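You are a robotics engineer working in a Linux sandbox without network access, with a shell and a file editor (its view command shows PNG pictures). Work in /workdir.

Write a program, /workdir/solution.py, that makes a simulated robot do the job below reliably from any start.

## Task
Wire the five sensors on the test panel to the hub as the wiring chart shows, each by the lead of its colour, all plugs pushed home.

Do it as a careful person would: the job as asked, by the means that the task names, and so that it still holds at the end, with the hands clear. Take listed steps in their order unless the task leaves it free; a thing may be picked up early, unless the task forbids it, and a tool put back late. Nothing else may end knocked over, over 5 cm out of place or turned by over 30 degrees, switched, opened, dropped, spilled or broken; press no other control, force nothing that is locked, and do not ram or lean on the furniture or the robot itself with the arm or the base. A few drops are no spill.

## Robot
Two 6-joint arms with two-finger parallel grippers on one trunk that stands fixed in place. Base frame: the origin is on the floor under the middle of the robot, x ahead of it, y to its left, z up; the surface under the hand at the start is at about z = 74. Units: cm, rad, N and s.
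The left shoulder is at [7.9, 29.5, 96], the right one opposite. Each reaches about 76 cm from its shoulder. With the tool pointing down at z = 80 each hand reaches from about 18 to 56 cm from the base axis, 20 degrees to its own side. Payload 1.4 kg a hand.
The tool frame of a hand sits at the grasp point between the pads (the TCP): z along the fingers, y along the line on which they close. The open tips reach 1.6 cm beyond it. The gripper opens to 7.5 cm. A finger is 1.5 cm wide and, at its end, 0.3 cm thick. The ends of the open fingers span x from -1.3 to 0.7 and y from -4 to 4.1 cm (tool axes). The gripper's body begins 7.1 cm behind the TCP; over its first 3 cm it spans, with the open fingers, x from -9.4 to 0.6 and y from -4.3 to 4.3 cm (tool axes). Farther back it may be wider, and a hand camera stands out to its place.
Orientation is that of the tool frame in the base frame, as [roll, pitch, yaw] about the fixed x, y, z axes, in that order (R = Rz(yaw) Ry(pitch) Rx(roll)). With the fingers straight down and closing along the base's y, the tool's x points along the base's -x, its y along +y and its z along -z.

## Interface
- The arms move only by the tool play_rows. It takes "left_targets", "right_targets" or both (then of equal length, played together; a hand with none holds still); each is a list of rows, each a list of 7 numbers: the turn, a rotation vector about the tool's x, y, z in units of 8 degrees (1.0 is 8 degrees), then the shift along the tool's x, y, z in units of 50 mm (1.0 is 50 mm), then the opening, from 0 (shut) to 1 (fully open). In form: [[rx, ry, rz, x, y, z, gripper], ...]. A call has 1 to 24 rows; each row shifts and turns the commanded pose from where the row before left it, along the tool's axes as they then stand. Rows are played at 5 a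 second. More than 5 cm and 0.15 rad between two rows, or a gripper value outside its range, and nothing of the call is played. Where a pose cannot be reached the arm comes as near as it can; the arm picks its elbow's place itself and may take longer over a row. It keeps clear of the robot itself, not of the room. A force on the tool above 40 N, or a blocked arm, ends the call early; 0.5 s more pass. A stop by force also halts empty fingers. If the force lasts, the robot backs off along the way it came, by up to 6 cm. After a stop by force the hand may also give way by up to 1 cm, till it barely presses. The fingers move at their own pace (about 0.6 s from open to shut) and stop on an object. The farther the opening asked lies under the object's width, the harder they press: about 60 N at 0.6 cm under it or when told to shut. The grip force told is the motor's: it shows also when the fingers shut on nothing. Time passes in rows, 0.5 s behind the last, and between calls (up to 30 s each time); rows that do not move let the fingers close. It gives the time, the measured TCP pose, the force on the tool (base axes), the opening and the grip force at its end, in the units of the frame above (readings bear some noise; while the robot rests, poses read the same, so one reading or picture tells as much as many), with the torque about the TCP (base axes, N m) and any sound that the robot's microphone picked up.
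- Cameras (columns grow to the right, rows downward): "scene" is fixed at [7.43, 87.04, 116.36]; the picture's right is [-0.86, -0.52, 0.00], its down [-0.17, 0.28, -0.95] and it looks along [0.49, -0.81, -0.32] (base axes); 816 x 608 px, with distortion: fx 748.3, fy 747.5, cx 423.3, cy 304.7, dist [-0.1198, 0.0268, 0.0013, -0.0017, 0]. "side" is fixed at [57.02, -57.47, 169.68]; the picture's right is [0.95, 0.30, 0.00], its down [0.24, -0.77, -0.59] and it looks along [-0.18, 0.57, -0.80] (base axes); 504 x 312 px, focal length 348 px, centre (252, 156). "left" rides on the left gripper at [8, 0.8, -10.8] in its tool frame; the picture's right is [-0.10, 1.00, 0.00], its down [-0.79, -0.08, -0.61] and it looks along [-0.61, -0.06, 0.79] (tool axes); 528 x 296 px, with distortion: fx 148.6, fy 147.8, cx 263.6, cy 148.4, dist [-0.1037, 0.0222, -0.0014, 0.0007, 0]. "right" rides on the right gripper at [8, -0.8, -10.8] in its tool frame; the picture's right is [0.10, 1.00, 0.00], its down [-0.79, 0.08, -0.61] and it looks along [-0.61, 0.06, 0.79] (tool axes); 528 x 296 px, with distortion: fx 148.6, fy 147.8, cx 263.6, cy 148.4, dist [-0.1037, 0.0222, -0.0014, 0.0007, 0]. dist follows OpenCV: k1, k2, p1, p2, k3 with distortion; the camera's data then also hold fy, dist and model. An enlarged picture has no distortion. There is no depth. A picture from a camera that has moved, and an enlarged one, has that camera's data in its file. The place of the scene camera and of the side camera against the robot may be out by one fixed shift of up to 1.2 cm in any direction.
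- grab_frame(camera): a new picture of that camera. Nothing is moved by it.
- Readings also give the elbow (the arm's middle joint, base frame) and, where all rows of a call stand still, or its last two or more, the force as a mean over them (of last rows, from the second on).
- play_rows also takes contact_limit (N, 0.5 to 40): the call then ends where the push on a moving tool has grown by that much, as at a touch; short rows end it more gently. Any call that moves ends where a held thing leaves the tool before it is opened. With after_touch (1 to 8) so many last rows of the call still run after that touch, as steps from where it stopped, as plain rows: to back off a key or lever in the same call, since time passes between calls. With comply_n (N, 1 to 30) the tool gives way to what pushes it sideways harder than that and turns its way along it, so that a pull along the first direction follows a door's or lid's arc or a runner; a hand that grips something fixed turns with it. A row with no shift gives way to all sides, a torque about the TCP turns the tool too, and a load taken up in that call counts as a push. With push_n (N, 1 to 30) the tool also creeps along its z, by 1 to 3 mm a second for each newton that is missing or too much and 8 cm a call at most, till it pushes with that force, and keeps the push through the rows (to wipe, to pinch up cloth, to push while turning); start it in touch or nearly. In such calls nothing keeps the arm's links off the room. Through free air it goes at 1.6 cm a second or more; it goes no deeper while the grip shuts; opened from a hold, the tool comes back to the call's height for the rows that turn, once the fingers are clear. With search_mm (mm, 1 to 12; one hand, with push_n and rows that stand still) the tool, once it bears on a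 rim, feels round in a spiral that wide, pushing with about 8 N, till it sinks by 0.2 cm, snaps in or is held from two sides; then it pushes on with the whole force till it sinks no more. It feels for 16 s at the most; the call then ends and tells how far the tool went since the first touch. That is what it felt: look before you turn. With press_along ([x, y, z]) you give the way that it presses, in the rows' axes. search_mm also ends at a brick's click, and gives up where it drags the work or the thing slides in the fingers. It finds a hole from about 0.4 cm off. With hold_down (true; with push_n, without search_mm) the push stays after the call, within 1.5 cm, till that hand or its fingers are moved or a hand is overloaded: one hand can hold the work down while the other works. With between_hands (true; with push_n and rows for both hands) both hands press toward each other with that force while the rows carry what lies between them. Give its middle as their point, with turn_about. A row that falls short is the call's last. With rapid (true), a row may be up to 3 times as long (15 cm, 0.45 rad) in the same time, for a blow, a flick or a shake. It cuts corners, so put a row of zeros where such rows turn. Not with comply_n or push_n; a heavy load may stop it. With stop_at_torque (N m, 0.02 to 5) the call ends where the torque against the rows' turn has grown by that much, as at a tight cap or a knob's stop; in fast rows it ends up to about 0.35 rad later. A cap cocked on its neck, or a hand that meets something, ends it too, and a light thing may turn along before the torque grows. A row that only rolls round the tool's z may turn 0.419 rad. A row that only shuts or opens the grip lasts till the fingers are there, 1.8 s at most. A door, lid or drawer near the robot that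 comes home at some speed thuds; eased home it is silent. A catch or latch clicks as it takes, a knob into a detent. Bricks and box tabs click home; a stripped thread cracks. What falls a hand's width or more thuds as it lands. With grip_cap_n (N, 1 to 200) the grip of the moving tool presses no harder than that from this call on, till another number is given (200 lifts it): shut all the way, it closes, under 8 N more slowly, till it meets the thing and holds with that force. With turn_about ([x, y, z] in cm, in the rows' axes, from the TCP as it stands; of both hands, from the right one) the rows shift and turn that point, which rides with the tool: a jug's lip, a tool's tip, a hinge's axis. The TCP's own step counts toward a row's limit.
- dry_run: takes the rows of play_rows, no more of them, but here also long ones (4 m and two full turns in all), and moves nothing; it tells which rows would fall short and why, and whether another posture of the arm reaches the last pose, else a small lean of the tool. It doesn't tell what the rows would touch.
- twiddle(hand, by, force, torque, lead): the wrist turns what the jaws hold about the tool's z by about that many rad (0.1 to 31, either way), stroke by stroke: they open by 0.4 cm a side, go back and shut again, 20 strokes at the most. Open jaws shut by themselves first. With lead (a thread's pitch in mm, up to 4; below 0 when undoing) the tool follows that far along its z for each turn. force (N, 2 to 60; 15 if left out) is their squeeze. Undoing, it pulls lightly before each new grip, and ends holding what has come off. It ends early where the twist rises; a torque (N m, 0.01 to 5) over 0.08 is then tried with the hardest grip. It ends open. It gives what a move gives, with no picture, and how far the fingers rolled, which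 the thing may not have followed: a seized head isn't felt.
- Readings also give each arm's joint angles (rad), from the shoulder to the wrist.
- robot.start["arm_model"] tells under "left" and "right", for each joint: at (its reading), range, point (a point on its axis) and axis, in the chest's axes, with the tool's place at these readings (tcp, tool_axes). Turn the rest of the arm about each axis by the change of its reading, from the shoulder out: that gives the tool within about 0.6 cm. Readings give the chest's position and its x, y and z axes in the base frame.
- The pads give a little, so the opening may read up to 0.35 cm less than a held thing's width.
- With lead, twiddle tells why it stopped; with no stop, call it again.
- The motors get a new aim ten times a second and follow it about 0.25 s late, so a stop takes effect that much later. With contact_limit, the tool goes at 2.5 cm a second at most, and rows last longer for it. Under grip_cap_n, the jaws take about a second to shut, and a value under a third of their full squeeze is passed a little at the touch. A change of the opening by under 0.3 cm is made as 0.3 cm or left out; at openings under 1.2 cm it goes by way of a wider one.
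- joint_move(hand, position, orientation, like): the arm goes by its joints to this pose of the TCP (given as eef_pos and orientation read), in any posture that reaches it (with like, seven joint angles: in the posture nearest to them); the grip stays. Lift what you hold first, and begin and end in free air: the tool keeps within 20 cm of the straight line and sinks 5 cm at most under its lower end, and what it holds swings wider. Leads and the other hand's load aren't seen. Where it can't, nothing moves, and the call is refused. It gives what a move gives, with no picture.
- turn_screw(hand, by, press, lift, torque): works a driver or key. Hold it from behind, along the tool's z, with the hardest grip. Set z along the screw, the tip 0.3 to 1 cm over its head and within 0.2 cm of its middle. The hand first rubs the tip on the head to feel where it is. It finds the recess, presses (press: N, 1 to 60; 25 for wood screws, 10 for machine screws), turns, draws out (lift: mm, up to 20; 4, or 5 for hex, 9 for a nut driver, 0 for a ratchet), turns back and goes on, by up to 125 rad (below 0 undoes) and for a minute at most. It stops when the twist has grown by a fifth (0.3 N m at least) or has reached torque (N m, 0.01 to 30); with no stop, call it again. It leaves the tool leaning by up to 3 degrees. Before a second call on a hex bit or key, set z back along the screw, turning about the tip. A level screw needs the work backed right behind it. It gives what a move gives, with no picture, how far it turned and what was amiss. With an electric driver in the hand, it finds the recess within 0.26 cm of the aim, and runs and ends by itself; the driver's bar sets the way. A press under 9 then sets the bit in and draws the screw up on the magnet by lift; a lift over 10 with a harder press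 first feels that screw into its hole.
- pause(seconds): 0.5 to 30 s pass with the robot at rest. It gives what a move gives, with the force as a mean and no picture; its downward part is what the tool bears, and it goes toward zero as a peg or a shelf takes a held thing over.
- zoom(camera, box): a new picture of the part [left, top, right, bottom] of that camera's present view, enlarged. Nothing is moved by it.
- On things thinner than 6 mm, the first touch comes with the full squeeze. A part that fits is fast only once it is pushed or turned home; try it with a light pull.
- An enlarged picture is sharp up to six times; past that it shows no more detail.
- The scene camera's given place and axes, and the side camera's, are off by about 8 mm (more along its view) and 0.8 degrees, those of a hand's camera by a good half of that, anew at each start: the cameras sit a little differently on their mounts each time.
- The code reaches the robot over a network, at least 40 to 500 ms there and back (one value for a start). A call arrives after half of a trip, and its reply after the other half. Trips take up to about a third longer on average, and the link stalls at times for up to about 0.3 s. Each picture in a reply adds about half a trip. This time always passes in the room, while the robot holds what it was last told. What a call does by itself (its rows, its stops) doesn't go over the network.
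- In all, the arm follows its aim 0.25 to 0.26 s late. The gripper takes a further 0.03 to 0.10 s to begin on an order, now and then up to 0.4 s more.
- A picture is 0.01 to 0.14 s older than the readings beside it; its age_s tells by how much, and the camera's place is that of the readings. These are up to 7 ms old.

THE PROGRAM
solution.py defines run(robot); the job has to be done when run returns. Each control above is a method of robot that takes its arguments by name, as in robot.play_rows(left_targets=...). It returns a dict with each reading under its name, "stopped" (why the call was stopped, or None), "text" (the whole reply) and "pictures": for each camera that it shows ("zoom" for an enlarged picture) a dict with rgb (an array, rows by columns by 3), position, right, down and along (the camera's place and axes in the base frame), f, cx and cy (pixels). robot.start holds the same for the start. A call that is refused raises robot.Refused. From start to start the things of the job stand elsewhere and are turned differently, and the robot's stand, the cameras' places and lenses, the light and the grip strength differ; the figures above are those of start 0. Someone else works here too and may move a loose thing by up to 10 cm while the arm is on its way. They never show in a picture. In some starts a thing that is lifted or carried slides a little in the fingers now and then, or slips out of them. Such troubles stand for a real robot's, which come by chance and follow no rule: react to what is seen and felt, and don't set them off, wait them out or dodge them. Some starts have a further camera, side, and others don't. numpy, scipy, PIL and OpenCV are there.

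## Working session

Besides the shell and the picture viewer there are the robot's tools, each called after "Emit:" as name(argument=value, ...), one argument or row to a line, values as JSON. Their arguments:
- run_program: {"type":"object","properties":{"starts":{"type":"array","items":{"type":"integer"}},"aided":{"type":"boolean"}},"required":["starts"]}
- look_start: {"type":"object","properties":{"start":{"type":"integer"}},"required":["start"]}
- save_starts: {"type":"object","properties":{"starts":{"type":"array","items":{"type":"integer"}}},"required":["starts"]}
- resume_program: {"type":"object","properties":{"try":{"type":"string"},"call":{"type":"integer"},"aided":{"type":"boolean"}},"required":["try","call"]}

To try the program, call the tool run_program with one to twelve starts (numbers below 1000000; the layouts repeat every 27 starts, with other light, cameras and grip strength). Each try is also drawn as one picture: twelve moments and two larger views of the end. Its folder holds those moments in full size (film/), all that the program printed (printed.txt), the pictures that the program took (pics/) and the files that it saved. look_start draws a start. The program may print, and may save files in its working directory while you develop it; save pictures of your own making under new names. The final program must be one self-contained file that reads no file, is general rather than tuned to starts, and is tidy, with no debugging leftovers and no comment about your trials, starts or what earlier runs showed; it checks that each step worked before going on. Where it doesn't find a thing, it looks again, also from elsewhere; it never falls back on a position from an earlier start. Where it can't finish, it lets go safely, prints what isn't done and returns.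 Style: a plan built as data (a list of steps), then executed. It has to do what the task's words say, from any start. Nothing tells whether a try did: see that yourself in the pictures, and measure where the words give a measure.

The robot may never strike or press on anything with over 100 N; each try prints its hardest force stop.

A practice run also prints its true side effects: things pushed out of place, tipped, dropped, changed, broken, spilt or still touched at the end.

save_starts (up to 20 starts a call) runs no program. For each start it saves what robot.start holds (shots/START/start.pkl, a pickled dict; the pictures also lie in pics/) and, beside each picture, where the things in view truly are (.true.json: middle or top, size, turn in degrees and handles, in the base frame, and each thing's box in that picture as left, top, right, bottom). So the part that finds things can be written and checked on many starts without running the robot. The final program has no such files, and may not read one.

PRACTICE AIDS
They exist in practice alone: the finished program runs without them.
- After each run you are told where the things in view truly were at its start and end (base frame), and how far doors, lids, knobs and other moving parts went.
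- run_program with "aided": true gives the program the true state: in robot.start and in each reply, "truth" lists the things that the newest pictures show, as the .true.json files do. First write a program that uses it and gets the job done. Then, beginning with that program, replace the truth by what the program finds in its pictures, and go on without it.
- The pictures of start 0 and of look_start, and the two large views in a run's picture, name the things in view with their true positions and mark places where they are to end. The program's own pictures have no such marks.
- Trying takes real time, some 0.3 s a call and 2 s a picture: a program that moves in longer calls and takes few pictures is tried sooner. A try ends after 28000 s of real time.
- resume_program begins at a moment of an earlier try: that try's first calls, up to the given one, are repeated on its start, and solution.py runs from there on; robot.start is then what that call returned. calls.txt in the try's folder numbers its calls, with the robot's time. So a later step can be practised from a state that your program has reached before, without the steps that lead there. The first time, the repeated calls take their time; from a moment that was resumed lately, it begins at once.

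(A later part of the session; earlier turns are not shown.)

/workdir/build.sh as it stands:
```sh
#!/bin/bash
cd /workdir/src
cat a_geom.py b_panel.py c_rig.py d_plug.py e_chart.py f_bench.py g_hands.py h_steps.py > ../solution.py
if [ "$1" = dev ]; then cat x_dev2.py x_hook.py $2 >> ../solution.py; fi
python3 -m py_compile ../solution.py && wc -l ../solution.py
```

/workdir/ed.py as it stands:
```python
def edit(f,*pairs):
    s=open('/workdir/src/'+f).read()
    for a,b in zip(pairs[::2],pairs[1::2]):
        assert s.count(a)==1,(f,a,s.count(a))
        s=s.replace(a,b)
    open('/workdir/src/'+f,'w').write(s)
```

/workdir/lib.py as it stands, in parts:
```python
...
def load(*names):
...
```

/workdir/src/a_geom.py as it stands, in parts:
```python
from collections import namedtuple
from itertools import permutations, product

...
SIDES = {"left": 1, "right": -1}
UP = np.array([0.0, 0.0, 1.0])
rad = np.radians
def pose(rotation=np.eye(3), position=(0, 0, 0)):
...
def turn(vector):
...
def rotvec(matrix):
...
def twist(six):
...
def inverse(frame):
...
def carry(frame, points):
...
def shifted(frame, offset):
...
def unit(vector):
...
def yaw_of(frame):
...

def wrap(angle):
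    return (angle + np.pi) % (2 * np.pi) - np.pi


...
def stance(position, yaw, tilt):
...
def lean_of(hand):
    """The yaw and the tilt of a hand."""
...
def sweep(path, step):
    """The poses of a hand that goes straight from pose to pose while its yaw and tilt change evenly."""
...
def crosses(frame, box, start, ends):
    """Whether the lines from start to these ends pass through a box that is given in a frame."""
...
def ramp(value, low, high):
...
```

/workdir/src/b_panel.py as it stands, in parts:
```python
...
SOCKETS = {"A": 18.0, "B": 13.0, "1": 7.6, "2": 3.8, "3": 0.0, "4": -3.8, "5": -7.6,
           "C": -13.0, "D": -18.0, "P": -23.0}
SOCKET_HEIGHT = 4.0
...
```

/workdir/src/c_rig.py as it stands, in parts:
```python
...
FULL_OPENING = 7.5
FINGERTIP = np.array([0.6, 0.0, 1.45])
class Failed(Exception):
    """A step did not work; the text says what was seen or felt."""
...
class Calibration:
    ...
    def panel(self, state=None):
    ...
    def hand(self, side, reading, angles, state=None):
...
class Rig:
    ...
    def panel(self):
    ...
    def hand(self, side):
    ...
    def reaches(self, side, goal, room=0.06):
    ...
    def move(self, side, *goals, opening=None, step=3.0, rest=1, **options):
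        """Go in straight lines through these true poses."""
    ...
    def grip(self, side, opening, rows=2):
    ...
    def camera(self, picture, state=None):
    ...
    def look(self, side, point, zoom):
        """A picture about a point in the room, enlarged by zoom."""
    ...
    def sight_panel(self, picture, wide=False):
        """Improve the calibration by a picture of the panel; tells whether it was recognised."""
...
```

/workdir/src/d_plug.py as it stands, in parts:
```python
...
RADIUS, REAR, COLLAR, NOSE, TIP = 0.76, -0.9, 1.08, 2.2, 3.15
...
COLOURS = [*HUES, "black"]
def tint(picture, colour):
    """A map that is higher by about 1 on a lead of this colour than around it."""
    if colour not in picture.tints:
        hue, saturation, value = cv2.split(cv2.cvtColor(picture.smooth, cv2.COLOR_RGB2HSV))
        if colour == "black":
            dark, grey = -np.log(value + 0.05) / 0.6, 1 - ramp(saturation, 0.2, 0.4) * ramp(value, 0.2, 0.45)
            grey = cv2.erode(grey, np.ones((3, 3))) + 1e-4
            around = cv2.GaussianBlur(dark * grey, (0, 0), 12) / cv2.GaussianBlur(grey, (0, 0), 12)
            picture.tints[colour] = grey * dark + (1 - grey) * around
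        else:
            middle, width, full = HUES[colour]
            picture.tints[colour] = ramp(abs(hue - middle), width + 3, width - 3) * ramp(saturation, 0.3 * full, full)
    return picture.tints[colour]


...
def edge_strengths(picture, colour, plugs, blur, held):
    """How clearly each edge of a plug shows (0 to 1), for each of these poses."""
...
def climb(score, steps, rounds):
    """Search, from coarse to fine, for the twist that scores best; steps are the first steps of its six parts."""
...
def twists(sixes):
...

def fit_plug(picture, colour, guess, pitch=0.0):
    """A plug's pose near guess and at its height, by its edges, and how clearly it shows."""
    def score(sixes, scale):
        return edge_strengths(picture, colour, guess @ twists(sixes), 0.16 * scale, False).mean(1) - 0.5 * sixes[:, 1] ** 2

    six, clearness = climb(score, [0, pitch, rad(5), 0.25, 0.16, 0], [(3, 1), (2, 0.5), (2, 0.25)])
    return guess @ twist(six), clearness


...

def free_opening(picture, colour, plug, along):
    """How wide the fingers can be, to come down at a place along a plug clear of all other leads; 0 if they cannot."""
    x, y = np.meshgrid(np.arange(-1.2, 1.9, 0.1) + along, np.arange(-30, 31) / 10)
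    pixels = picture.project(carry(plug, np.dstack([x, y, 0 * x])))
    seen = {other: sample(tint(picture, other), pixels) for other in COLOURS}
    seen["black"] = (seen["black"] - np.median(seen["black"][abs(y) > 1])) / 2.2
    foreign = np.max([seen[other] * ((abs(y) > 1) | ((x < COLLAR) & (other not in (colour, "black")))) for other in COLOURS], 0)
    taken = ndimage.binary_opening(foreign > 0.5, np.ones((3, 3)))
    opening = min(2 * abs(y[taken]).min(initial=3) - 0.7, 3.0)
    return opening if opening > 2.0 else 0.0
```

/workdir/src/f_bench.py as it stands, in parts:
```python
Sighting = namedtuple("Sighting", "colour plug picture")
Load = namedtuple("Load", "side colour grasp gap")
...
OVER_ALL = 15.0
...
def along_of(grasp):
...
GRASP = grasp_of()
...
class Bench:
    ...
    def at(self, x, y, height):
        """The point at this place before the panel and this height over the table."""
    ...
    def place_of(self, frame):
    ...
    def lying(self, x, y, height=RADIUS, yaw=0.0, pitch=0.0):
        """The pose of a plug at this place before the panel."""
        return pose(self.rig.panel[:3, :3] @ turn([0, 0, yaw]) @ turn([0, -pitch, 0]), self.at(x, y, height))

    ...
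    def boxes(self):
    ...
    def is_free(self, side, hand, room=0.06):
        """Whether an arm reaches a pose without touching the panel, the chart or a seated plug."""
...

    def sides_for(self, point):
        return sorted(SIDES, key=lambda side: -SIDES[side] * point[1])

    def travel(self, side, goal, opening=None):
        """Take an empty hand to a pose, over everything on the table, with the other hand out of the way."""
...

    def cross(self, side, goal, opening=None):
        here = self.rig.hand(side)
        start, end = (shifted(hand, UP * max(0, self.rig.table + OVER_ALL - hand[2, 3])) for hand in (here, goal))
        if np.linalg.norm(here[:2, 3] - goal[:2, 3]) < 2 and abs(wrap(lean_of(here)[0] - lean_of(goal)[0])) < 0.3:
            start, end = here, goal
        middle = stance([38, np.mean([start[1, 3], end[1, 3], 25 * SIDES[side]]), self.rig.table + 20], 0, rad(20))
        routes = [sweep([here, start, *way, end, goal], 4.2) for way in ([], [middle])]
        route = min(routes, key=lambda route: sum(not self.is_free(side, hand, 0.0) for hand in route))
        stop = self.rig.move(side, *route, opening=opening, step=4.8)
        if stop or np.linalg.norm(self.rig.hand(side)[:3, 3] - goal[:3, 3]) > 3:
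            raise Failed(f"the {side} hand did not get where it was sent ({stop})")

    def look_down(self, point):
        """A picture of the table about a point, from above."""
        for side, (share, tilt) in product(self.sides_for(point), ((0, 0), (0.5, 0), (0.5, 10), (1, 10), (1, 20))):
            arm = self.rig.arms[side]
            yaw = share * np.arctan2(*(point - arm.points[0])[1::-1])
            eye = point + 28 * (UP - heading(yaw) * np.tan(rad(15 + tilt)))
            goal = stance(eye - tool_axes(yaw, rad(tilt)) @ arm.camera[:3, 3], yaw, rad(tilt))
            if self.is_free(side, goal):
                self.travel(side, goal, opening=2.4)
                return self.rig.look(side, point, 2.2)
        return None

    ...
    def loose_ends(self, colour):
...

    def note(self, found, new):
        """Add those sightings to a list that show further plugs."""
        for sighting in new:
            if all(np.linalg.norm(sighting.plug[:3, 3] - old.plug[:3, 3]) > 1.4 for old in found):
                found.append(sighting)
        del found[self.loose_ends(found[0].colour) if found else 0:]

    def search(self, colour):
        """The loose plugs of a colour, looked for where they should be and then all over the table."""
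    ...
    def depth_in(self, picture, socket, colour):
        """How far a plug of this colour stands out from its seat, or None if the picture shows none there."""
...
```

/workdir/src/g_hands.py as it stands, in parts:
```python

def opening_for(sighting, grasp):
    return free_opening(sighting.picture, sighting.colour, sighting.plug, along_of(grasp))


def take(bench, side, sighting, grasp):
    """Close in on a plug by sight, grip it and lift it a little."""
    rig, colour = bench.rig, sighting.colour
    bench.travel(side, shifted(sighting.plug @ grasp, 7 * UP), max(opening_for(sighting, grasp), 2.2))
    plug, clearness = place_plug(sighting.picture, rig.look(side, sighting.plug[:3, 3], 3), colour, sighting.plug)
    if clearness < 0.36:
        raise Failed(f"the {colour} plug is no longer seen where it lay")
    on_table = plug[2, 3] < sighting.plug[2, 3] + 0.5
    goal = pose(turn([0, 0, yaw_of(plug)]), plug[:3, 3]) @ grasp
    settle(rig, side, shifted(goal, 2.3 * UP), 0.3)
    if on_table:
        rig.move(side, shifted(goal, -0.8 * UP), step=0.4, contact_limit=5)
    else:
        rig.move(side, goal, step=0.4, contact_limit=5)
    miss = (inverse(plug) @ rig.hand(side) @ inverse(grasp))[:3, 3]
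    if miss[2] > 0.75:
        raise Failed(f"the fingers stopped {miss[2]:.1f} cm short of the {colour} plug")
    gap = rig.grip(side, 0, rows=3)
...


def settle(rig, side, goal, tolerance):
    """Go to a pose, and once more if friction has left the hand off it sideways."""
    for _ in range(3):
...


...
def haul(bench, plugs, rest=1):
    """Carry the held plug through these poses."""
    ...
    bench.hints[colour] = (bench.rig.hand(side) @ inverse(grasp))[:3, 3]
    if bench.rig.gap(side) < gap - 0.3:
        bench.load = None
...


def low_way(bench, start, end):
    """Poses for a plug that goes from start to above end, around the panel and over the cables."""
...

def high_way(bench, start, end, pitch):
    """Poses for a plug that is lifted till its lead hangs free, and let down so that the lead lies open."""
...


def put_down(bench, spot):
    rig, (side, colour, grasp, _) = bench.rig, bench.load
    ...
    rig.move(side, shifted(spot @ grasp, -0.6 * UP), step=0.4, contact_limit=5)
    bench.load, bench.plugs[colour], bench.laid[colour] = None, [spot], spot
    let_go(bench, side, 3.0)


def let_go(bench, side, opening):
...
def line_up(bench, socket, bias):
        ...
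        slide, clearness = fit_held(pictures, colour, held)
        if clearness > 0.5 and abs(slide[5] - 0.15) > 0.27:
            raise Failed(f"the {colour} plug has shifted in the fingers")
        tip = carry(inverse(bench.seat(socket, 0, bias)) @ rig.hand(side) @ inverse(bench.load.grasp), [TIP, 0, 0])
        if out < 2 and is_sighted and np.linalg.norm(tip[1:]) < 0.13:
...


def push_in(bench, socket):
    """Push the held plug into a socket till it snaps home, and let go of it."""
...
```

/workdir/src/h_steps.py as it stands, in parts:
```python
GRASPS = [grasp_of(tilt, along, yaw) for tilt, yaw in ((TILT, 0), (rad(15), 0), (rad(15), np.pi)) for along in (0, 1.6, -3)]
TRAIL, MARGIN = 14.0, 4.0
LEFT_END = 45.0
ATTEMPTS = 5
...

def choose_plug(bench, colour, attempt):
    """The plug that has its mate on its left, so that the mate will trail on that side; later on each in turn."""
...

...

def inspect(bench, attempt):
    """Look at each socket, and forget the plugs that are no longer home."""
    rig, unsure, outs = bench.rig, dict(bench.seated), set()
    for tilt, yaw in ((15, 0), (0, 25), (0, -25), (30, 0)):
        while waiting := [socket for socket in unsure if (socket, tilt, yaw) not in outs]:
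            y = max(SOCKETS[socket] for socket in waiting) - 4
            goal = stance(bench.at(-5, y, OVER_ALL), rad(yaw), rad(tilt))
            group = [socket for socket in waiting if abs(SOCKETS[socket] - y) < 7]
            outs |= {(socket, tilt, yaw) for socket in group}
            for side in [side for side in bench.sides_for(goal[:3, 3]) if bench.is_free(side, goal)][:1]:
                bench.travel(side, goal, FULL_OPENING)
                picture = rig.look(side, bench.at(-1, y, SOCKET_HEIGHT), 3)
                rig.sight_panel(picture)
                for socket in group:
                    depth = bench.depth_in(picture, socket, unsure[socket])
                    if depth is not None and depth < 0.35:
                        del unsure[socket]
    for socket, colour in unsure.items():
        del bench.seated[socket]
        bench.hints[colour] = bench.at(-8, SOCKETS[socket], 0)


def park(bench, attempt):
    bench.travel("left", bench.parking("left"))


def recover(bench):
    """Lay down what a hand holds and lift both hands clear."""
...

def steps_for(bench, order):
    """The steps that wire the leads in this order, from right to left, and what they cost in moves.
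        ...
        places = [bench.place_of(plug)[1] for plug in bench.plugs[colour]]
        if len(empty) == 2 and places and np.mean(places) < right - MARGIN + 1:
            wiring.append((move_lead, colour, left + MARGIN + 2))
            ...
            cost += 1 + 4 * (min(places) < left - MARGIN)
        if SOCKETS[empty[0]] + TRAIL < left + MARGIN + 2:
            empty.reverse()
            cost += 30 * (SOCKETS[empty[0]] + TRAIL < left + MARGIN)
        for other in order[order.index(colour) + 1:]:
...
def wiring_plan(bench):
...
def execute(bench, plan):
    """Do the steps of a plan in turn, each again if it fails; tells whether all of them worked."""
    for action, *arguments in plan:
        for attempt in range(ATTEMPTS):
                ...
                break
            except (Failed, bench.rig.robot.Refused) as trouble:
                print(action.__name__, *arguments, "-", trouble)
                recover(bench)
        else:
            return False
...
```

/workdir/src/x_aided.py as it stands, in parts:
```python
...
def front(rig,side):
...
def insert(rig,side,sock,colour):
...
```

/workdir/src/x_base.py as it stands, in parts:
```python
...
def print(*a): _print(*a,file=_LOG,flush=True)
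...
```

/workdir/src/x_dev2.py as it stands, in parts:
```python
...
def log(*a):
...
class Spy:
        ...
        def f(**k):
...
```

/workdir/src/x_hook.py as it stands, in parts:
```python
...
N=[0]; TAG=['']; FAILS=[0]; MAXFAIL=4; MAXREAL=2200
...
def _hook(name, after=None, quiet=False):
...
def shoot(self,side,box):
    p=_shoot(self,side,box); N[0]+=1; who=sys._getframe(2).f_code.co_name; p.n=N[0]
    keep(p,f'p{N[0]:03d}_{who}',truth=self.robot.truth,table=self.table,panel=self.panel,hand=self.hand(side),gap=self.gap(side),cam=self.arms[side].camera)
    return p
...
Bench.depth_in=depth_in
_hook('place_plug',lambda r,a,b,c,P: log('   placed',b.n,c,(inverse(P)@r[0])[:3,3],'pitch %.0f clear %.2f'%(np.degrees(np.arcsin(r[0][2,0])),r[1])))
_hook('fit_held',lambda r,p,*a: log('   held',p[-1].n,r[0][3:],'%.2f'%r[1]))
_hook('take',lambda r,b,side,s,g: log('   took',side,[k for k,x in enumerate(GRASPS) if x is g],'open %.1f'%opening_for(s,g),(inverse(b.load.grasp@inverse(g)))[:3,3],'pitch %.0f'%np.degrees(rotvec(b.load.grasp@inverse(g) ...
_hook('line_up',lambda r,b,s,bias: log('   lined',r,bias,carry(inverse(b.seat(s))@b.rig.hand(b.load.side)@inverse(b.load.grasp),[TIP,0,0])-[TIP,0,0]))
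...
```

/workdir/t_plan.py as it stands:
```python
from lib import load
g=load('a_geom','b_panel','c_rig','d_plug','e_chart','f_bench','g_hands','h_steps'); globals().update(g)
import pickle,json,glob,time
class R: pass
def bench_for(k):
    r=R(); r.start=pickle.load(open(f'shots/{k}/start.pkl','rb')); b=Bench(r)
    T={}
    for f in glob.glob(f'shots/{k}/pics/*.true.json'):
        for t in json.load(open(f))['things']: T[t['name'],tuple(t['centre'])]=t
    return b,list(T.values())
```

```bash
cd /workdir; cp -r src tmp/src_016; cat > tmp/e1.py <<'E'
import sys; sys.path.insert(0,'/workdir')
from ed import edit
edit('a_geom.py','''def wrap(angle):''','''def pitch_of(frame):
    return np.arcsin(frame[2, 0])


def aimed(position, yaw, pitch=0.0):
    """The pose whose x points toward yaw and rises by pitch."""
    return pose(turn([0, 0, yaw]) @ turn([0, -pitch, 0]), position)


def wrap(angle):''')
s=open('/workdir/src/d_plug.py').read()
a=s.index('def fit_plug('); b=s.index('def free_opening(')
s=s[:a]+'''def fit_plug(picture, colour, guess, turns=(0, 5)):
    """A plug's pose near guess, by its edges, and how clearly it shows; turns are the steps of pitch and yaw."""
    def score(sixes, scale):
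        return edge_strengths(picture, colour, guess @ twists(sixes), 0.16 * scale, False).mean(1)

    six, clearness = climb(score, [0, *rad(turns), 0.25, 0.16, 0], [(3, 1), (2, 0.5), (2, 0.25)])
    return guess @ twist(six), clearness


def resting_height(plug):
    """The height of a plug's middle over the table, when it lies level or its cable tips it onto its front."""
    return max(RADIUS, RADIUS * np.cos(pitch_of(plug)) - NOSE * np.sin(pitch_of(plug)))


def along_ray(picture, plug, height):
    """The pose at another height that looks the same in a picture."""
    ray = picture.frame[:3, 3] - plug[:3, 3]
    return shifted(plug, ray * (height - plug[2, 3]) / ray[2])


def place_plug(steep, aside, behind, colour, plug):
    """The pose of a plug, how clearly it shows and whether it rests on the table.

    The steep picture shows it as if it lay level on the table; the one from aside tells its pitch,
    and the one from behind its yaw and how high it truly lies.
    """
    table, yaw, pitch = plug[2, 3] - RADIUS, yaw_of(plug), rad(-5)
    places = [along_ray(steep, plug, plug[2, 3] + lift)[:3, 3] for lift in np.arange(0, 4.1, 0.4)]

    def best_fit(picture, turns):
        fits = [fit_plug(picture, colour, aimed(place, yaw, pitch), turns) for place in places]
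        return max(fits, key=lambda fit: fit[1] - 0.02 * fit[0][2, 3])[0]

    leaning = best_fit(aside, (6, 0))
    pitch = pitch_of(leaning)
    best = best_fit(behind, (0, 5))
    leaning, clearness = fit_plug(aside, colour, aimed(leaning[:3, 3], yaw_of(best), pitch), (2, 0))
    DEBUG.append((pitch, pitch_of(leaning), clearness))
    pitch = pitch_of(leaning) * (abs(pitch_of(leaning)) > rad(4) and clearness > 0.36)
    best = aimed(best[:3, 3], yaw_of(best), pitch)
    rays = np.c_[steep.frame[:3, 3] - plug[:3, 3], behind.frame[:3, 3] - best[:3, 3]]
    height = plug[2, 3] + rays[2, 0] * np.linalg.lstsq(rays, (best - plug)[:3, 3], rcond=None)[0][0]
    rests = height < table + resting_height(best) + 0.7
    best, clearness = fit_plug(behind, colour, along_ray(behind, best, table + resting_height(best) if rests else height), (0, 2))
    return aimed(best[:3, 3], yaw_of(best), pitch), clearness, rests


DEBUG = []


'''+s[b:]
open('/workdir/src/d_plug.py','w').write(s)

edit('f_bench.py','''        return pose(self.rig.panel[:3, :3] @ turn([0, 0, yaw]) @ turn([0, -pitch, 0]), self.at(x, y, height))''',
'''        return aimed(self.at(x, y, height), yaw_of(self.rig.panel) + yaw, pitch)''',
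'''    def sides_for(self, point):''','''    def blocked(self, side, hands, room=0.03):
        """How many poses on the way through these an arm cannot take."""
        return sum(not self.is_free(side, hand, room) for hand in sweep(hands, 5))

    def sides_for(self, point):''')
s=open('/workdir/src/f_bench.py').read()
a=s.index('    def cross('); b=s.index('    def look_down(')
s=s[:a]+'''    def gate(self, side, hand):
        """A pose above everything on the table from which an arm gets straight to this one."""
        inward = unit((self.rig.arms[side].points[0] - hand[:3, 3]) * [1, 1, 0])
        gates = [shifted(hand, UP * max(0, self.rig.table + height - hand[2, 3]) + inward * way)
                 for way in (0, 4, -4, 8) for height in (OVER_ALL, 11)]
        return next((gate for gate in gates if not self.blocked(side, [hand, gate])), gates[0])

    def route(self, side, goal):
        here = self.rig.hand(side)
        if np.linalg.norm(here[:2, 3] - goal[:2, 3]) < 2 and abs(wrap(lean_of(here)[0] - lean_of(goal)[0])) < 0.3:
            return [here, goal]
        start, end = self.gate(side, here), self.gate(side, goal)
        middles = [stance([38, np.mean([start[1, 3], end[1, 3]] + [25 * SIDES[side]] * weight), self.rig.table + 19], 0, rad(tilt))
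                   for weight in (1, 4) for tilt in (20, 38)]
        ways = [[start, end]] + [[start, middle, end] for middle in middles]
        way = next((way for way in ways if not self.blocked(side, way)), None)
        return [here, *(way or min(ways, key=lambda way: self.blocked(side, way, 0.0))), goal]

    def cross(self, side, goal, opening=None):
        for _ in range(3):
            stop = self.rig.move(side, *sweep(self.route(side, goal), 4.2), opening=opening, step=4.8)
            if stop:
                raise Failed(f"the {side} hand was stopped on its way ({stop})")
            if np.linalg.norm(self.rig.hand(side)[:3, 3] - goal[:3, 3]) < 3:
                return
        raise Failed(f"the {side} hand did not get where it was sent")

'''+s[b:]
open('/workdir/src/f_bench.py','w').write(s)

s=open('/workdir/src/g_hands.py').read()
a=s.index('def take('); b=s.index('def settle(')
s=s[:a]+'''def size_up(bench, side, sighting, grasp):
    """Bring a hand over a plug, with a look at it from aside and one from behind: its pose, and whether it rests on the table."""
    rig, colour, rough = bench.rig, sighting.colour, sighting.plug
    above = shifted(rough @ grasp, 7 * UP)
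    across = rough[:3, 1] * np.sign(rough[:3, 1] @ (rig.arms[side].points[0] - rough[:3, 3]))
    views = [shifted(above, 2 * UP + way * across) for way in (12, -12, 8, -8)]
    views = [view for view in views if not bench.blocked(side, [above, view])
             and not any(crosses(*box, carry(view, rig.arms[side].camera[:3, 3]), rough[:3, 3]) for box in bench.boxes())]
    bench.travel(side, (views + [above])[0], max(opening_for(sighting, grasp), 2.2))
    aside = rig.look(side, rough[:3, 3], 4)
    rig.move(side, above)
    behind = rig.look(side, rough[:3, 3], 3)
    plug, clearness, rests = place_plug(sighting.picture, aside, behind, colour, rough)
    if clearness < 0.36:
        raise Failed(f"the {colour} plug is no longer seen where it lay")
    return plug, rests, behind


def take(bench, side, sighting, grasp):
    """Close in on a plug by sight, grip it and lift it a little."""
    rig, colour = bench.rig, sighting.colour
    plug, rests, picture = size_up(bench, side, sighting, grasp)
    goals = [aimed(plug[:3, 3], yaw_of(plug), share * pitch_of(plug)) @ grasp for share in (1, 0.6, 0)]
    goal = next((goal for goal in goals if bench.is_free(side, goal)), goals[-1])
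    settle(rig, side, shifted(goal, 2.3 * UP), 0.3)
    floor = rig.table + TOUCH if rests else carry(goal, FINGERTIP)[2]
    rig.move(side, shifted(goal, (floor - 0.85 * rests - carry(goal, FINGERTIP)[2]) * UP), step=0.4, contact_limit=5)
    short = carry(rig.hand(side), FINGERTIP)[2] - floor
    if short > 0.7:
        raise Failed(f"the fingers stopped {short:.1f} cm short of the {colour} plug")
    gap = rig.grip(side, 0, rows=3)
    if not (1.2 < gap < 1.55 if along_of(grasp) > REAR else 0.1 < gap < 0.95):
        raise Failed(f"the fingers closed to {gap:.1f} cm on the {colour} plug")
    if rests:
        plug = along_ray(picture, plug, carry(rig.hand(side), FINGERTIP)[2] - TOUCH + resting_height(plug))
    held = inverse(rig.hand(side)) @ plug
    held = pose(turn([0, rotvec(held @ grasp)[1], 0]) @ grasp[:3, :3].T, held[:3, 3] * [1, 0, 1])
    bench.load = Load(side, colour, inverse(held), gap)
    bench.plugs[colour] = bench.others(sighting.plug, [colour])
    back = -1.5 * (bench.place_of(plug)[0] > -5) * rig.panel[:3, 0]
    haul(bench, [shifted(plug, back + 0.3 * UP), shifted(plug, back + 3 * UP)])


'''+s[b:]
a=s.index('def high_way('); b=s.index('def put_down(')
s=s[:a]+'''def high_way(bench, side, grasp, start, end, landing):
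    """Poses for a plug that is lifted till its lead hangs free and let down so that its mate lands at a
    place along the panel; None if the arm cannot do that."""
    (x0, y0, _), (x1, y1, _) = bench.place_of(start), bench.place_of(end)
    yaws = [yaw_of(inverse(bench.rig.panel) @ plug) for plug in (start, end)]
    height = 41 if bench.seated else 37

    def hanging(x, ys):
        plugs = (bench.lying(x, y, height, rad(yaw), rad(pitch)) for y in ys for yaw in (0, 20, -20, 35, -35, 50, -50) for pitch in (15, 30))
        return list(islice((plug for plug in plugs if bench.is_free(side, plug @ grasp)), 3))

    for over, lifted in product(hanging(min(x1, -8) + 3, [landing]), hanging(min(x0, -10), [y0, y0 + 6 * np.sign(landing - y0)])):
        way = [bench.lying(x0, y0, 7, yaws[0]), lifted, over, shifted(over, (28 - height) * UP),
               bench.lying(min(x1, -8) - 2, y1, 12, yaws[1]), bench.lying(x1, y1, 7, yaws[1])]
        if not bench.blocked(side, [plug @ grasp for plug in way]):
            return way
    return None


def follow(bench, way):
    """Carry the held plug along a way; a lead that hangs free first stops swinging."""
    if bench.place_of(way[2])[2] > 30:
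        haul(bench, way[:3], rest=8)
        bench.plugs[bench.load.colour] = [bench.lying(*bench.place_of(way[2])[:2] - [5, 0])]
        way = way[3:]
    haul(bench, way)


'''+s[b:]
open('/workdir/src/g_hands.py','w').write(s)
edit('g_hands.py','''    if bench.rig.gap(side) < gap - 0.3:''','''    if bench.rig.gap(side) < gap - min(0.3, gap / 2):''',
'''    bench.load, bench.plugs[colour], bench.laid[colour] = None, [spot], spot
''','''    bench.load, bench.laid[colour] = None, spot
    bench.plugs[colour].append(spot)
''',
'''        if clearness > 0.5 and abs(slide[5] - 0.15) > 0.27:
            raise Failed(f"the {colour} plug has shifted in the fingers")
''','''        if clearness > 0.5 and abs(slide[5] - RIM_BLUR) > 0.2:
            bench.load = bench.load._replace(grasp=shifted(bench.load.grasp, (RIM_BLUR - slide[5]) * UP))
''',
'''def opening_for(''','''TOUCH = 0.13
RIM_BLUR = 0.17


def opening_for(''')
edit('a_geom.py','import permutations','import islice, permutations')
edit('f_bench.py','''    def note(self''','''    def others(self, plug, colours=COLOURS):
        """The loose plugs of these colours, as last seen, but for this one."""
        return [other for colour in colours for other in self.plugs[colour] if np.linalg.norm((other - plug)[:3, 3]) > 1.4]

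    def note(self''')

s=open('/workdir/src/h_steps.py').read()
a=s.index('def choose_plug('); b=s.index('def inspect(')
s=s[:a]+'''def mate_side(bench, sighting):
    """How far to the left of a plug the other end of its lead lies."""
    return sum(carry(inverse(sighting.plug), mate[:3, 3])[1] for mate in bench.others(sighting.plug, [sighting.colour]))


def loose_plugs(bench, colour, attempt):
    """The plugs of a lead. First comes the one laid down last, or else the one whose mate will trail on
    its left; in later attempts each in turn."""
    found = sorted(bench.search(colour), key=lambda sighting: -mate_side(bench, sighting))
    if colour in bench.laid:
        found.sort(key=lambda sighting: np.linalg.norm((sighting.plug - bench.laid[colour])[:2, 3]) > 3)
    return found[::-1] if attempt // 2 % 2 else found


def can_take(bench, side, hand):
    return bench.is_free(side, hand) and bench.is_free(side, shifted(hand, 7 * UP))


def arms_for(bench, plug, socket):
    """The arms that can take a plug where it lies and push it into a socket; one that is not cramped first."""
    seat = bench.seat(socket) @ GRASP
    sides = [side for side in bench.sides_for(plug[:3, 3] + seat[:3, 3])
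             if bench.rig.reaches(side, seat, 0.1) and can_take(bench, side, plug @ GRASP)]
    return sorted(sides, key=lambda side: not all(bench.rig.reaches(side, hand, 0.25) for hand in (seat, plug @ GRASP)))


def covered(sockets):
    """From where to where along the panel the leads in these sockets hang over the table."""
    places = [SOCKETS[socket] for socket in sockets]
    return (min(places), max(places)) if places else (-np.inf, -np.inf)


def is_beyond(bench, colour, plug):
    """Whether a loose lead lies to the right of the wired ones, so that it has to be lifted over them."""
    return bench.loose_ends(colour) == 2 and bench.place_of(plug)[1] < covered(bench.seated)[0]


def free_spots(bench, colour, start, least, most, yaws=(0, 35, -35, 70, -70), mate=0.0):
    """Poses for a plug on the table between two places along the panel; near and uncrowded ones first."""
    others = [carry(plug, [[x, 0, 0] for x in (3, -2, -7, -12)]) for plug in bench.others(start)]
    tethers = [bench.seat(socket)[:3, 3] for socket in bench.seated if bench.seated[socket] == colour]

    def cost(spot):
        lead = carry(spot, [[3, 0, 0], [-3, 0, 0], [-10, mate / 2, 0], [0, mate, 0]])
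        room = min([np.linalg.norm(points[:, None] - lead, axis=2).min() for points in others] + [np.inf])
        strain = sum(max(0, np.linalg.norm(spot[:3, 3] - tether) - 19) for tether in tethers)
        return np.linalg.norm(spot[:3, 3] - start[:3, 3]) + 40 * ramp(room, 7, 1) + 12 * abs(yaw_of(spot)) + 10 * strain

    return sorted((bench.lying(x, y, yaw=rad(yaw)) for x in (-8, -11, -14) for y in np.arange(least, most, 2.5) for yaw in yaws), key=cost)


def open_spots(bench, colour, start):
    right, left = covered(bench.seated)
    if is_beyond(bench, colour, start):
        return free_spots(bench, colour, start, RIGHT_END, right - MARGIN)
    return free_spots(bench, colour, start, max(left + MARGIN + 1, RIGHT_END), LEFT_END)


def relocate(bench, sighting, spots, mate=None, only_clear=False):
    """Move a plug to the first of these spots that some arm and some grasp allow; grasps clear of other leads first.

    With mate, its whole lead is lifted, and the other end is to land that far to the left.
    """
    plug, clear = sighting.plug, [grasp for grasp in GRASPS if opening_for(sighting, grasp)]
    for grasp, side in product(clear if only_clear else clear + GRASPS, bench.sides_for(plug[:3, 3])):
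        if not can_take(bench, side, plug @ grasp):
            continue
        for spot in islice((spot for spot in spots if can_take(bench, side, spot @ grasp)), 8):
            way = low_way(bench, plug, spot) if mate is None else high_way(bench, side, grasp, plug, spot, bench.place_of(spot)[1] + mate)
            if way and not bench.blocked(side, [step @ grasp for step in way]):
                take(bench, side, sighting, grasp)
                follow(bench, way)
                put_down(bench, spot)
                return True
    return False


def move_lead(bench, colour, least, most, attempt):
    """Lift a lead clear of all the others and lay it down between two places along the panel."""
    def lift(sighting, only_clear):
        mate = np.copysign(6, mate_side(bench, sighting))
        spots = free_spots(bench, colour, sighting.plug, least - min(mate, 0), most - max(mate, 0), (0, 20, -20), mate)
        return relocate(bench, sighting, spots, mate, only_clear)

    for _ in range(4):
        found = loose_plugs(bench, colour, attempt)
        if all(least - 5 < bench.place_of(sighting.plug)[1] < most + 3 for sighting in found):
            return
        if any(lift(sighting, only_clear) for only_clear in (True, False) for sighting in found):
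            del bench.laid[colour]
            continue
        side = bench.sides_for(bench.at(0, least, 0))[0]
        sighting = max(found, key=lambda sighting: SIDES[side] * sighting.plug[1, 3])
        y = bench.place_of(sighting.plug)[1]
        spots = free_spots(bench, colour, sighting.plug, y - 10, y + 10)
        if not relocate(bench, sighting, [spot for spot in spots if bench.rig.reaches(side, spot @ GRASP, 0.3)]):
            break
    raise Failed(f"the {colour} lead cannot be moved")


def way_in(bench, side, sighting, socket):
    mouth = bench.seat(socket, 4)
    if not is_beyond(bench, sighting.colour, sighting.plug):
        return low_way(bench, sighting.plug, mouth)
    ways = (high_way(bench, side, GRASP, sighting.plug, mouth, covered(bench.seated)[1] + room) for room in (11, 9, 7, 4, 0))
    return next(filter(None, ways), None)


def plug_in(bench, colour, socket, attempt):
    """Take a loose plug of a colour, first moving it to where an arm can work with it, and push it into a socket."""
    for moves_left in (3, 2, 1, 0):
        sighting = loose_plugs(bench, colour, attempt)[0]
        sides = arms_for(bench, sighting.plug, socket)
        if not moves_left or (sides and (opening_for(sighting, GRASP) or moves_left < 3)):
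            break
        spots = open_spots(bench, colour, sighting.plug)[:150]
        handy = [spot for spot in spots if arms_for(bench, spot, socket)]
        spots.sort(key=lambda spot: abs(bench.place_of(spot)[1] - SOCKETS[socket]) + 20 * abs(yaw_of(spot)))
        if not (relocate(bench, sighting, handy, only_clear=bool(sides)) or (not sides and relocate(bench, sighting, spots))):
            break
    for side in sides:
        if way := way_in(bench, side, sighting, socket):
            take(bench, side, sighting, GRASP)
            follow(bench, way)
            push_in(bench, socket)
            bench.plugs[colour], bench.hints[colour] = [], bench.at(-10, SOCKETS[socket] + TRAIL, 0)
            return
    raise Failed(f"no arm can bring the {colour} plug to {socket}")


'''+s[b:]
a=s.index('def inspect('); b=s.index('def park(')
s=s[:a]+'''def inspect(bench, attempt):
    """Look at each socket, and forget the plugs that are no longer home."""
    rig, unsure = bench.rig, dict(bench.seated)
    for tilt, yaw in ((15, 0), (0, 25), (0, -25), (30, 0)):
        waiting = list(unsure)
        while waiting:
            y = max(SOCKETS[socket] for socket in waiting) - 4
            goal = stance(bench.at(-5, y, OVER_ALL), rad(yaw), rad(tilt))
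            group = [socket for socket in waiting if abs(SOCKETS[socket] - y) < 7]
            waiting = [socket for socket in waiting if socket not in group]
            for side in [side for side in bench.sides_for(goal[:3, 3]) if bench.is_free(side, goal)][:1]:
                bench.travel(side, goal, FULL_OPENING)
                picture = rig.look(side, bench.at(-1, y, SOCKET_HEIGHT), 3)
                rig.sight_panel(picture)
                for socket in group:
                    depth = bench.depth_in(picture, socket, unsure[socket])
                    if depth is not None and depth < 0.35:
                        del unsure[socket]
    for socket, colour in unsure.items():
        del bench.seated[socket]
        bench.hints[colour] = bench.at(-8, SOCKETS[socket], 0)


'''+s[b:]
a=s.index('        if len(empty) == 2 and places and np.mean'); b=s.index('        if SOCKETS[empty[0]] + TRAIL < left + MARGIN + 2')
s=s[:a]+'''        if len(empty) == 2 and places and np.mean(places) < right + 2:
            cost += 2 + (left - right) / 20
            if max(places) > right - 2:
                clearing.append((move_lead, colour, right - 21, right - MARGIN - 1))
                cost += 1
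        elif len(empty) == 2 and places and min(places) < left - MARGIN:
            clearing.append((move_lead, colour, ASIDE, LEFT_END + 6))
            cost += 5 + 10 * sum(step[2] == ASIDE for step in clearing[:-1])
        elif len(empty) == 2 and places and min(places) < left + MARGIN - 1:
            clearing.append((move_lead, colour, left + MARGIN + 4, left + MARGIN + 20))
            cost += 1
'''+s[b:]
open('/workdir/src/h_steps.py','w').write(s)
edit('h_steps.py','LEFT_END = 45.0','RIGHT_END, ASIDE, LEFT_END = -42.0, 36.0, 45.0',
'''            except (Failed, bench.rig.robot.Refused) as trouble:
                print(action.__name__, *arguments, "-", trouble)
                recover(bench)
''','''            except troubles as trouble:
                print(action.__name__, *arguments, "-", trouble)
                with suppress(*troubles):
                    lay_down(bench)
                with suppress(*troubles):
                    clear_hands(bench)
''','''    for action, *arguments in plan:''','''    troubles = (Failed, bench.rig.robot.Refused)
    for action, *arguments in plan:''')
s=open('/workdir/src/h_steps.py').read()
a=s.index('def recover('); b=s.index('def steps_for(')
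s=s[:a]+'''def lay_down(bench):
    """Lay what a hand still holds on an open spot."""
    if bench.load:
        side, colour, grasp, _ = bench.load
        here = bench.rig.hand(side) @ inverse(grasp)
        spots = open_spots(bench, colour, here)
        spot = next((spot for spot in spots if can_take(bench, side, spot @ grasp)), bench.lying(-10, bench.place_of(here)[1]))
        haul(bench, low_way(bench, here, spot))
        put_down(bench, spot)


def clear_hands(bench):
    bench.load = None
    for side in SIDES:
        if bench.rig.opening[side] == 0 or bench.place_of(bench.rig.hand(side))[2] < 8:
            let_go(bench, side, max(bench.rig.opening[side], bench.rig.gap(side) + 0.8, 2.4))


'''+s[b:]
open('/workdir/src/h_steps.py','w').write(s)
edit('a_geom.py','from itertools','from contextlib import suppress\nfrom itertools')
edit('x_hook.py',"""_hook('place_plug',lambda r,a,b,c,P: log('   placed',b.n,c,(inverse(P)@r[0])[:3,3],'pitch %.0f clear %.2f'%(np.degrees(np.arcsin(r[0][2,0])),r[1])))""",
"""def _placed(r,s,a,b,c,P):
    T=min([t for t in b_truth(b) if t['name']==c+' plug'],key=lambda t:np.linalg.norm(t['centre']-r[0][:3,3]),default=None)
    pickle.dump((s.n,a.n,b.n,c,P,T),open(f'q{b.n:03d}.pkl','wb'))
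    log('   placed',b.n,c,(inverse(P)@r[0])[:3,3],'pitch %.0f(%.0f,%.2f)'%(np.degrees(pitch_of(r[0])),np.degrees(DEBUG[-1][1]),DEBUG[-1][2]),'clear %.2f'%r[1],'' if r[2] else 'RAISED',T and (T['tilt'],T['centre'][2]))
def b_truth(p): return p.truth or []
_hook('place_plug',_placed)""",
"p.n=N[0]\n","p.n=N[0]\n","    return p\nRig.shoot","    p.truth=self.robot.truth; return p\nRig.shoot",
"[k for k,x in enumerate(GRASPS) if x is g]","[k for k,x in enumerate(GRASPS) if np.allclose(x,g)]")
E
python3 tmp/e1.py && ./build.sh dev && cat > t_plan2.py <<'E'
from t_plan import *
import t_plan
np.set_printoptions(precision=1,suppress=True,linewidth=170)
L=pickle.load(open('tmp/lay.pkl','rb'))
for k in range(27):
    b,T=bench_for(k); v=L[k]
    P={c:[t for t in T if t['name']==c+' plug'] for c in COLOURS}
    y=min([-12.5,-7.5,-2.5,2.5,7.5],key=lambda y:abs(y-v[1])); x=min([48.9,53.9],key=lambda x:abs(x+1.5-v[0]))
    b.rig.calibration.mean[:4]=[x,y,78,0]
    b.wiring=dict(yellow=('A','2'),orange=('B','5'),green=('C','1'),purple=('D','3'),black=('P','4'))
    for c in COLOURS: b.plugs[c]=[aimed(t['centre'],rad((t['yaw']+180)%180-90)) for t in P[c]]
    print(k,x,y,' '.join(s[1][:3]+(s[2] if s[0].__name__=='plug_in' else '>%.0f..%.0f'%s[2:]) for s in wiring_plan(b)))
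E
python3 t_plan2.py
```

```text
1579 ../solution.py
0 48.9 7.5 yel>36..51 blaP bla4 pur3 purD ora5 oraB gre1 greC yelA yel2
1 48.9 2.5 yel>36..51 blaP bla4 pur3 purD ora5 oraB gre1 greC yelA yel2
2 48.9 2.5 yel>36..51 blaP bla4 pur3 purD ora5 oraB gre1 greC yelA yel2
3 53.9 2.5 yel>36..51 blaP bla4 pur3 purD ora5 oraB gre1 greC yelA yel2
4 48.9 -7.5 ora>-44..-28 yel>36..51 blaP bla4 pur3 purD ora5 oraB gre1 greC yelA yel2
5 48.9 2.5 pur>4..20 yel>36..51 blaP bla4 pur3 purD gre1 greC oraB ora5 yelA yel2
6 48.9 -12.5 yel>36..51 blaP bla4 pur3 purD ora5 oraB gre1 greC yelA yel2
7 53.9 -7.5 yel>36..51 blaP bla4 pur3 purD ora5 oraB gre1 greC yelA yel2
8 48.9 -2.5 yel>36..51 blaP bla4 pur3 purD ora5 oraB gre1 greC yelA yel2
9 48.9 -2.5 yel>36..51 blaP bla4 pur3 purD ora5 oraB gre1 greC yelA yel2
10 48.9 -2.5 yel>36..51 blaP bla4 pur3 purD ora5 oraB gre1 greC yelA yel2
11 48.9 -2.5 yel>36..51 blaP bla4 pur3 purD ora5 oraB gre1 greC yelA yel2
12 48.9 7.5 yel>36..51 blaP bla4 pur3 purD ora5 oraB gre1 greC yelA yel2
13 48.9 -2.5 yel>36..51 blaP bla4 pur3 purD ora5 oraB gre1 greC yelA yel2
14 48.9 2.5 yel>36..51 blaP bla4 pur3 purD ora5 oraB gre1 greC yelA yel2
15 53.9 7.5 yel>36..51 blaP bla4 pur3 purD ora5 oraB gre1 greC yelA yel2
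16 53.9 -12.5 yel>36..51 blaP bla4 pur3 purD ora5 oraB gre1 greC yelA yel2
17 53.9 7.5 ora>-44..-28 yel>36..51 blaP bla4 pur3 purD ora5 oraB gre1 greC yelA yel2
18 53.9 7.5 yel>36..51 blaP bla4 pur3 purD ora5 oraB gre1 greC yelA yel2
19 53.9 -7.5 yel>36..51 blaP bla4 pur3 purD ora5 oraB gre1 greC yelA yel2
20 53.9 2.5 yel>36..51 blaP bla4 pur3 purD ora5 oraB gre1 greC yelA yel2
21 48.9 2.5 yel>36..51 blaP bla4 pur3 purD ora5 oraB gre1 greC yelA yel2
22 48.9 -12.5 ora>-44..-28 yel>36..51 blaP bla4 pur3 purD ora5 oraB gre1 greC yelA yel2
23 48.9 -7.5 yel>36..51 blaP bla4 pur3 purD ora5 oraB gre1 greC yelA yel2
24 48.9 -2.5 yel>36..51 blaP bla4 pur3 purD ora5 oraB gre1 greC yelA yel2
25 48.9 -2.5 yel>36..51 blaP bla4 pur3 purD ora5 oraB gre1 greC yelA yel2
26 53.9 -7.5 yel>36..51 blaP bla4 pur3 purD ora5 oraB gre1 greC yelA yel2
```

```bash
cd /workdir; python3 - <<'E'
from ed import edit
edit('h_steps.py','''covered(bench.seated)[1] + room) for room''','''covered([socket, *bench.seated])[1] + room) for room''',
'''            cost += 30 * (SOCKETS[empty[0]] + TRAIL < left + MARGIN)''','''            cost += 2 + 30 * (SOCKETS[empty[0]] + TRAIL < left + MARGIN)''')
E
./build.sh dev; python3 t_plan2.py | sed -n '5,7p;23p'; cat > t_plan3.py <<'E'
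from t_plan import *
np.set_printoptions(precision=1,suppress=True,linewidth=170)
b,T=bench_for(0)
for px,py in ((48.9,7.5),(53.9,7.5),(53.9,-12.5),(48.9,-12.5)):
    b.rig.calibration.mean[:4]=[px,py,78,0]; b.seated={'P':'black','4':'black','3':'purple','D':'purple'}
    for x,y in ((-3,-39),(7,-39),(-12,-30)):
        t=time.time(); s=Sighting('orange',b.lying(x,y),None); w=way_in(b,'right',s,'5')
        print(px,py,x,y,arms_for(b,s.plug,'5'),w and [(b.place_of(p).round().tolist(),round(np.degrees(yaw_of(p))),round(np.degrees(pitch_of(p)))) for p in w[1:3]],'%.1fs'%(time.time()-t))
    b.seated={}
    for x,y in ((-4,-6),(-4,0),(-10,0)):
        t=time.time(); P=b.lying(x,y); w=high_way(b,'left',GRASP,P,b.lying(-9,40),46)
        print('  yellow',x,y,can_take(b,'left',P@GRASP),w and [(b.place_of(p).round().tolist(),round(np.degrees(yaw_of(p))),round(np.degrees(pitch_of(p)))) for p in w[1:3]],'%.1fs'%(time.time()-t))
E
python3 t_plan3.py
```

```text
1579 ../solution.py
4 48.9 -7.5 ora>-44..-28 yel>36..51 blaP bla4 pur3 purD ora5 oraB gre1 greC yelA yel2
5 48.9 2.5 pur>4..20 yel>36..51 blaP bla4 pur3 purD gre1 greC yel2 yelA oraB ora5
6 48.9 -12.5 yel>36..51 blaP bla4 pur3 purD ora5 oraB gre1 greC yelA yel2
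22 48.9 -12.5 ora>-44..-28 yel>36..51 blaP bla4 pur3 purD ora5 oraB gre1 greC yelA yel2
48.9 7.5 -3 -39 ['right'] [([-10.0, -39.0, 41.0], 0, 15), ([-5.0, 11.0, 41.0], 35, 30)] 0.1s
48.9 7.5 7 -39 ['right'] [([-10.0, -39.0, 41.0], 0, 15), ([-5.0, 11.0, 41.0], 35, 30)] 0.1s
48.9 7.5 -12 -30 ['right'] [([-12.0, -30.0, 41.0], 0, 15), ([-5.0, 11.0, 41.0], 35, 30)] 0.1s
  yellow -4 -6 True [([-10.0, -6.0, 37.0], 0, 15), ([-6.0, 46.0, 37.0], 0, 15)] 0.0s
  yellow -4 0 True [([-10.0, 0.0, 37.0], 0, 15), ([-6.0, 46.0, 37.0], 0, 15)] 0.0s
  yellow -10 0 True [([-10.0, 0.0, 37.0], 0, 15), ([-6.0, 46.0, 37.0], 0, 15)] 0.0s
53.9 7.5 -3 -39 ['right'] [([-10.0, -39.0, 41.0], 0, 15), ([-5.0, 7.0, 41.0], 35, 30)] 0.2s
53.9 7.5 7 -39 ['right'] [([-10.0, -39.0, 41.0], 0, 15), ([-5.0, 7.0, 41.0], 35, 30)] 0.2s
53.9 7.5 -12 -30 ['right'] [([-12.0, -30.0, 41.0], 0, 15), ([-5.0, 7.0, 41.0], 35, 30)] 0.2s
  yellow -4 -6 True [([-10.0, -6.0, 37.0], 0, 15), ([-6.0, 46.0, 37.0], 0, 15)] 0.0s
  yellow -4 0 True [([-10.0, 0.0, 37.0], 0, 15), ([-6.0, 46.0, 37.0], 0, 15)] 0.0s
  yellow -10 0 True [([-10.0, 0.0, 37.0], 0, 15), ([-6.0, 46.0, 37.0], 0, 15)] 0.0s
53.9 -12.5 -3 -39 ['right'] [([-10.0, -39.0, 41.0], 0, 15), ([-5.0, 11.0, 41.0], 0, 30)] 0.0s
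53.9 -12.5 7 -39 ['right'] [([-10.0, -39.0, 41.0], 0, 15), ([-5.0, 11.0, 41.0], 0, 30)] 0.0s
53.9 -12.5 -12 -30 ['right'] [([-12.0, -30.0, 41.0], 0, 15), ([-5.0, 11.0, 41.0], 0, 30)] 0.0s
  yellow -4 -6 False None 0.3s
  yellow -4 0 False [([-10.0, 0.0, 37.0], 0, 30), ([-6.0, 46.0, 37.0], 0, 15)] 0.0s
  yellow -10 0 True [([-10.0, 0.0, 37.0], 0, 30), ([-6.0, 46.0, 37.0], 0, 15)] 0.0s
48.9 -12.5 -3 -39 ['right'] [([-10.0, -39.0, 41.0], 0, 15), ([-5.0, 11.0, 41.0], 0, 15)] 0.0s
48.9 -12.5 7 -39 ['right'] [([-10.0, -39.0, 41.0], 0, 15), ([-5.0, 11.0, 41.0], 0, 15)] 0.0s
48.9 -12.5 -12 -30 ['right'] [([-12.0, -30.0, 41.0], 0, 15), ([-5.0, 11.0, 41.0], 0, 15)] 0.0s
  yellow -4 -6 False None 0.2s
  yellow -4 0 True [([-10.0, 0.0, 37.0], 0, 30), ([-6.0, 46.0, 37.0], 0, 15)] 0.0s
  yellow -10 0 True [([-10.0, 0.0, 37.0], 0, 30), ([-6.0, 46.0, 37.0], 0, 15)] 0.0s
```

```bash
cd /workdir; python3 - <<'E'
from ed import edit
edit('h_steps.py','''            cost += 2 + 30 * (SOCKETS''','''            cost += 30 * (SOCKETS''','''cost += 2 + (left - right) / 20''','''cost += 1 + (left - right) / 6''')
E
./build.sh dev; python3 t_plan2.py | cut -d' ' -f4- | sort | uniq -c
```

```text
1579 ../solution.py
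      3 ora>-44..-28 yel>36..51 blaP bla4 pur3 purD ora5 oraB gre1 greC yelA yel2
      1 pur>4..20 gre>21..37 yel>36..51 blaP bla4 pur3 purD ora5 oraB gre1 greC yelA yel2
     23 yel>36..51 blaP bla4 pur3 purD ora5 oraB gre1 greC yelA yel2
```

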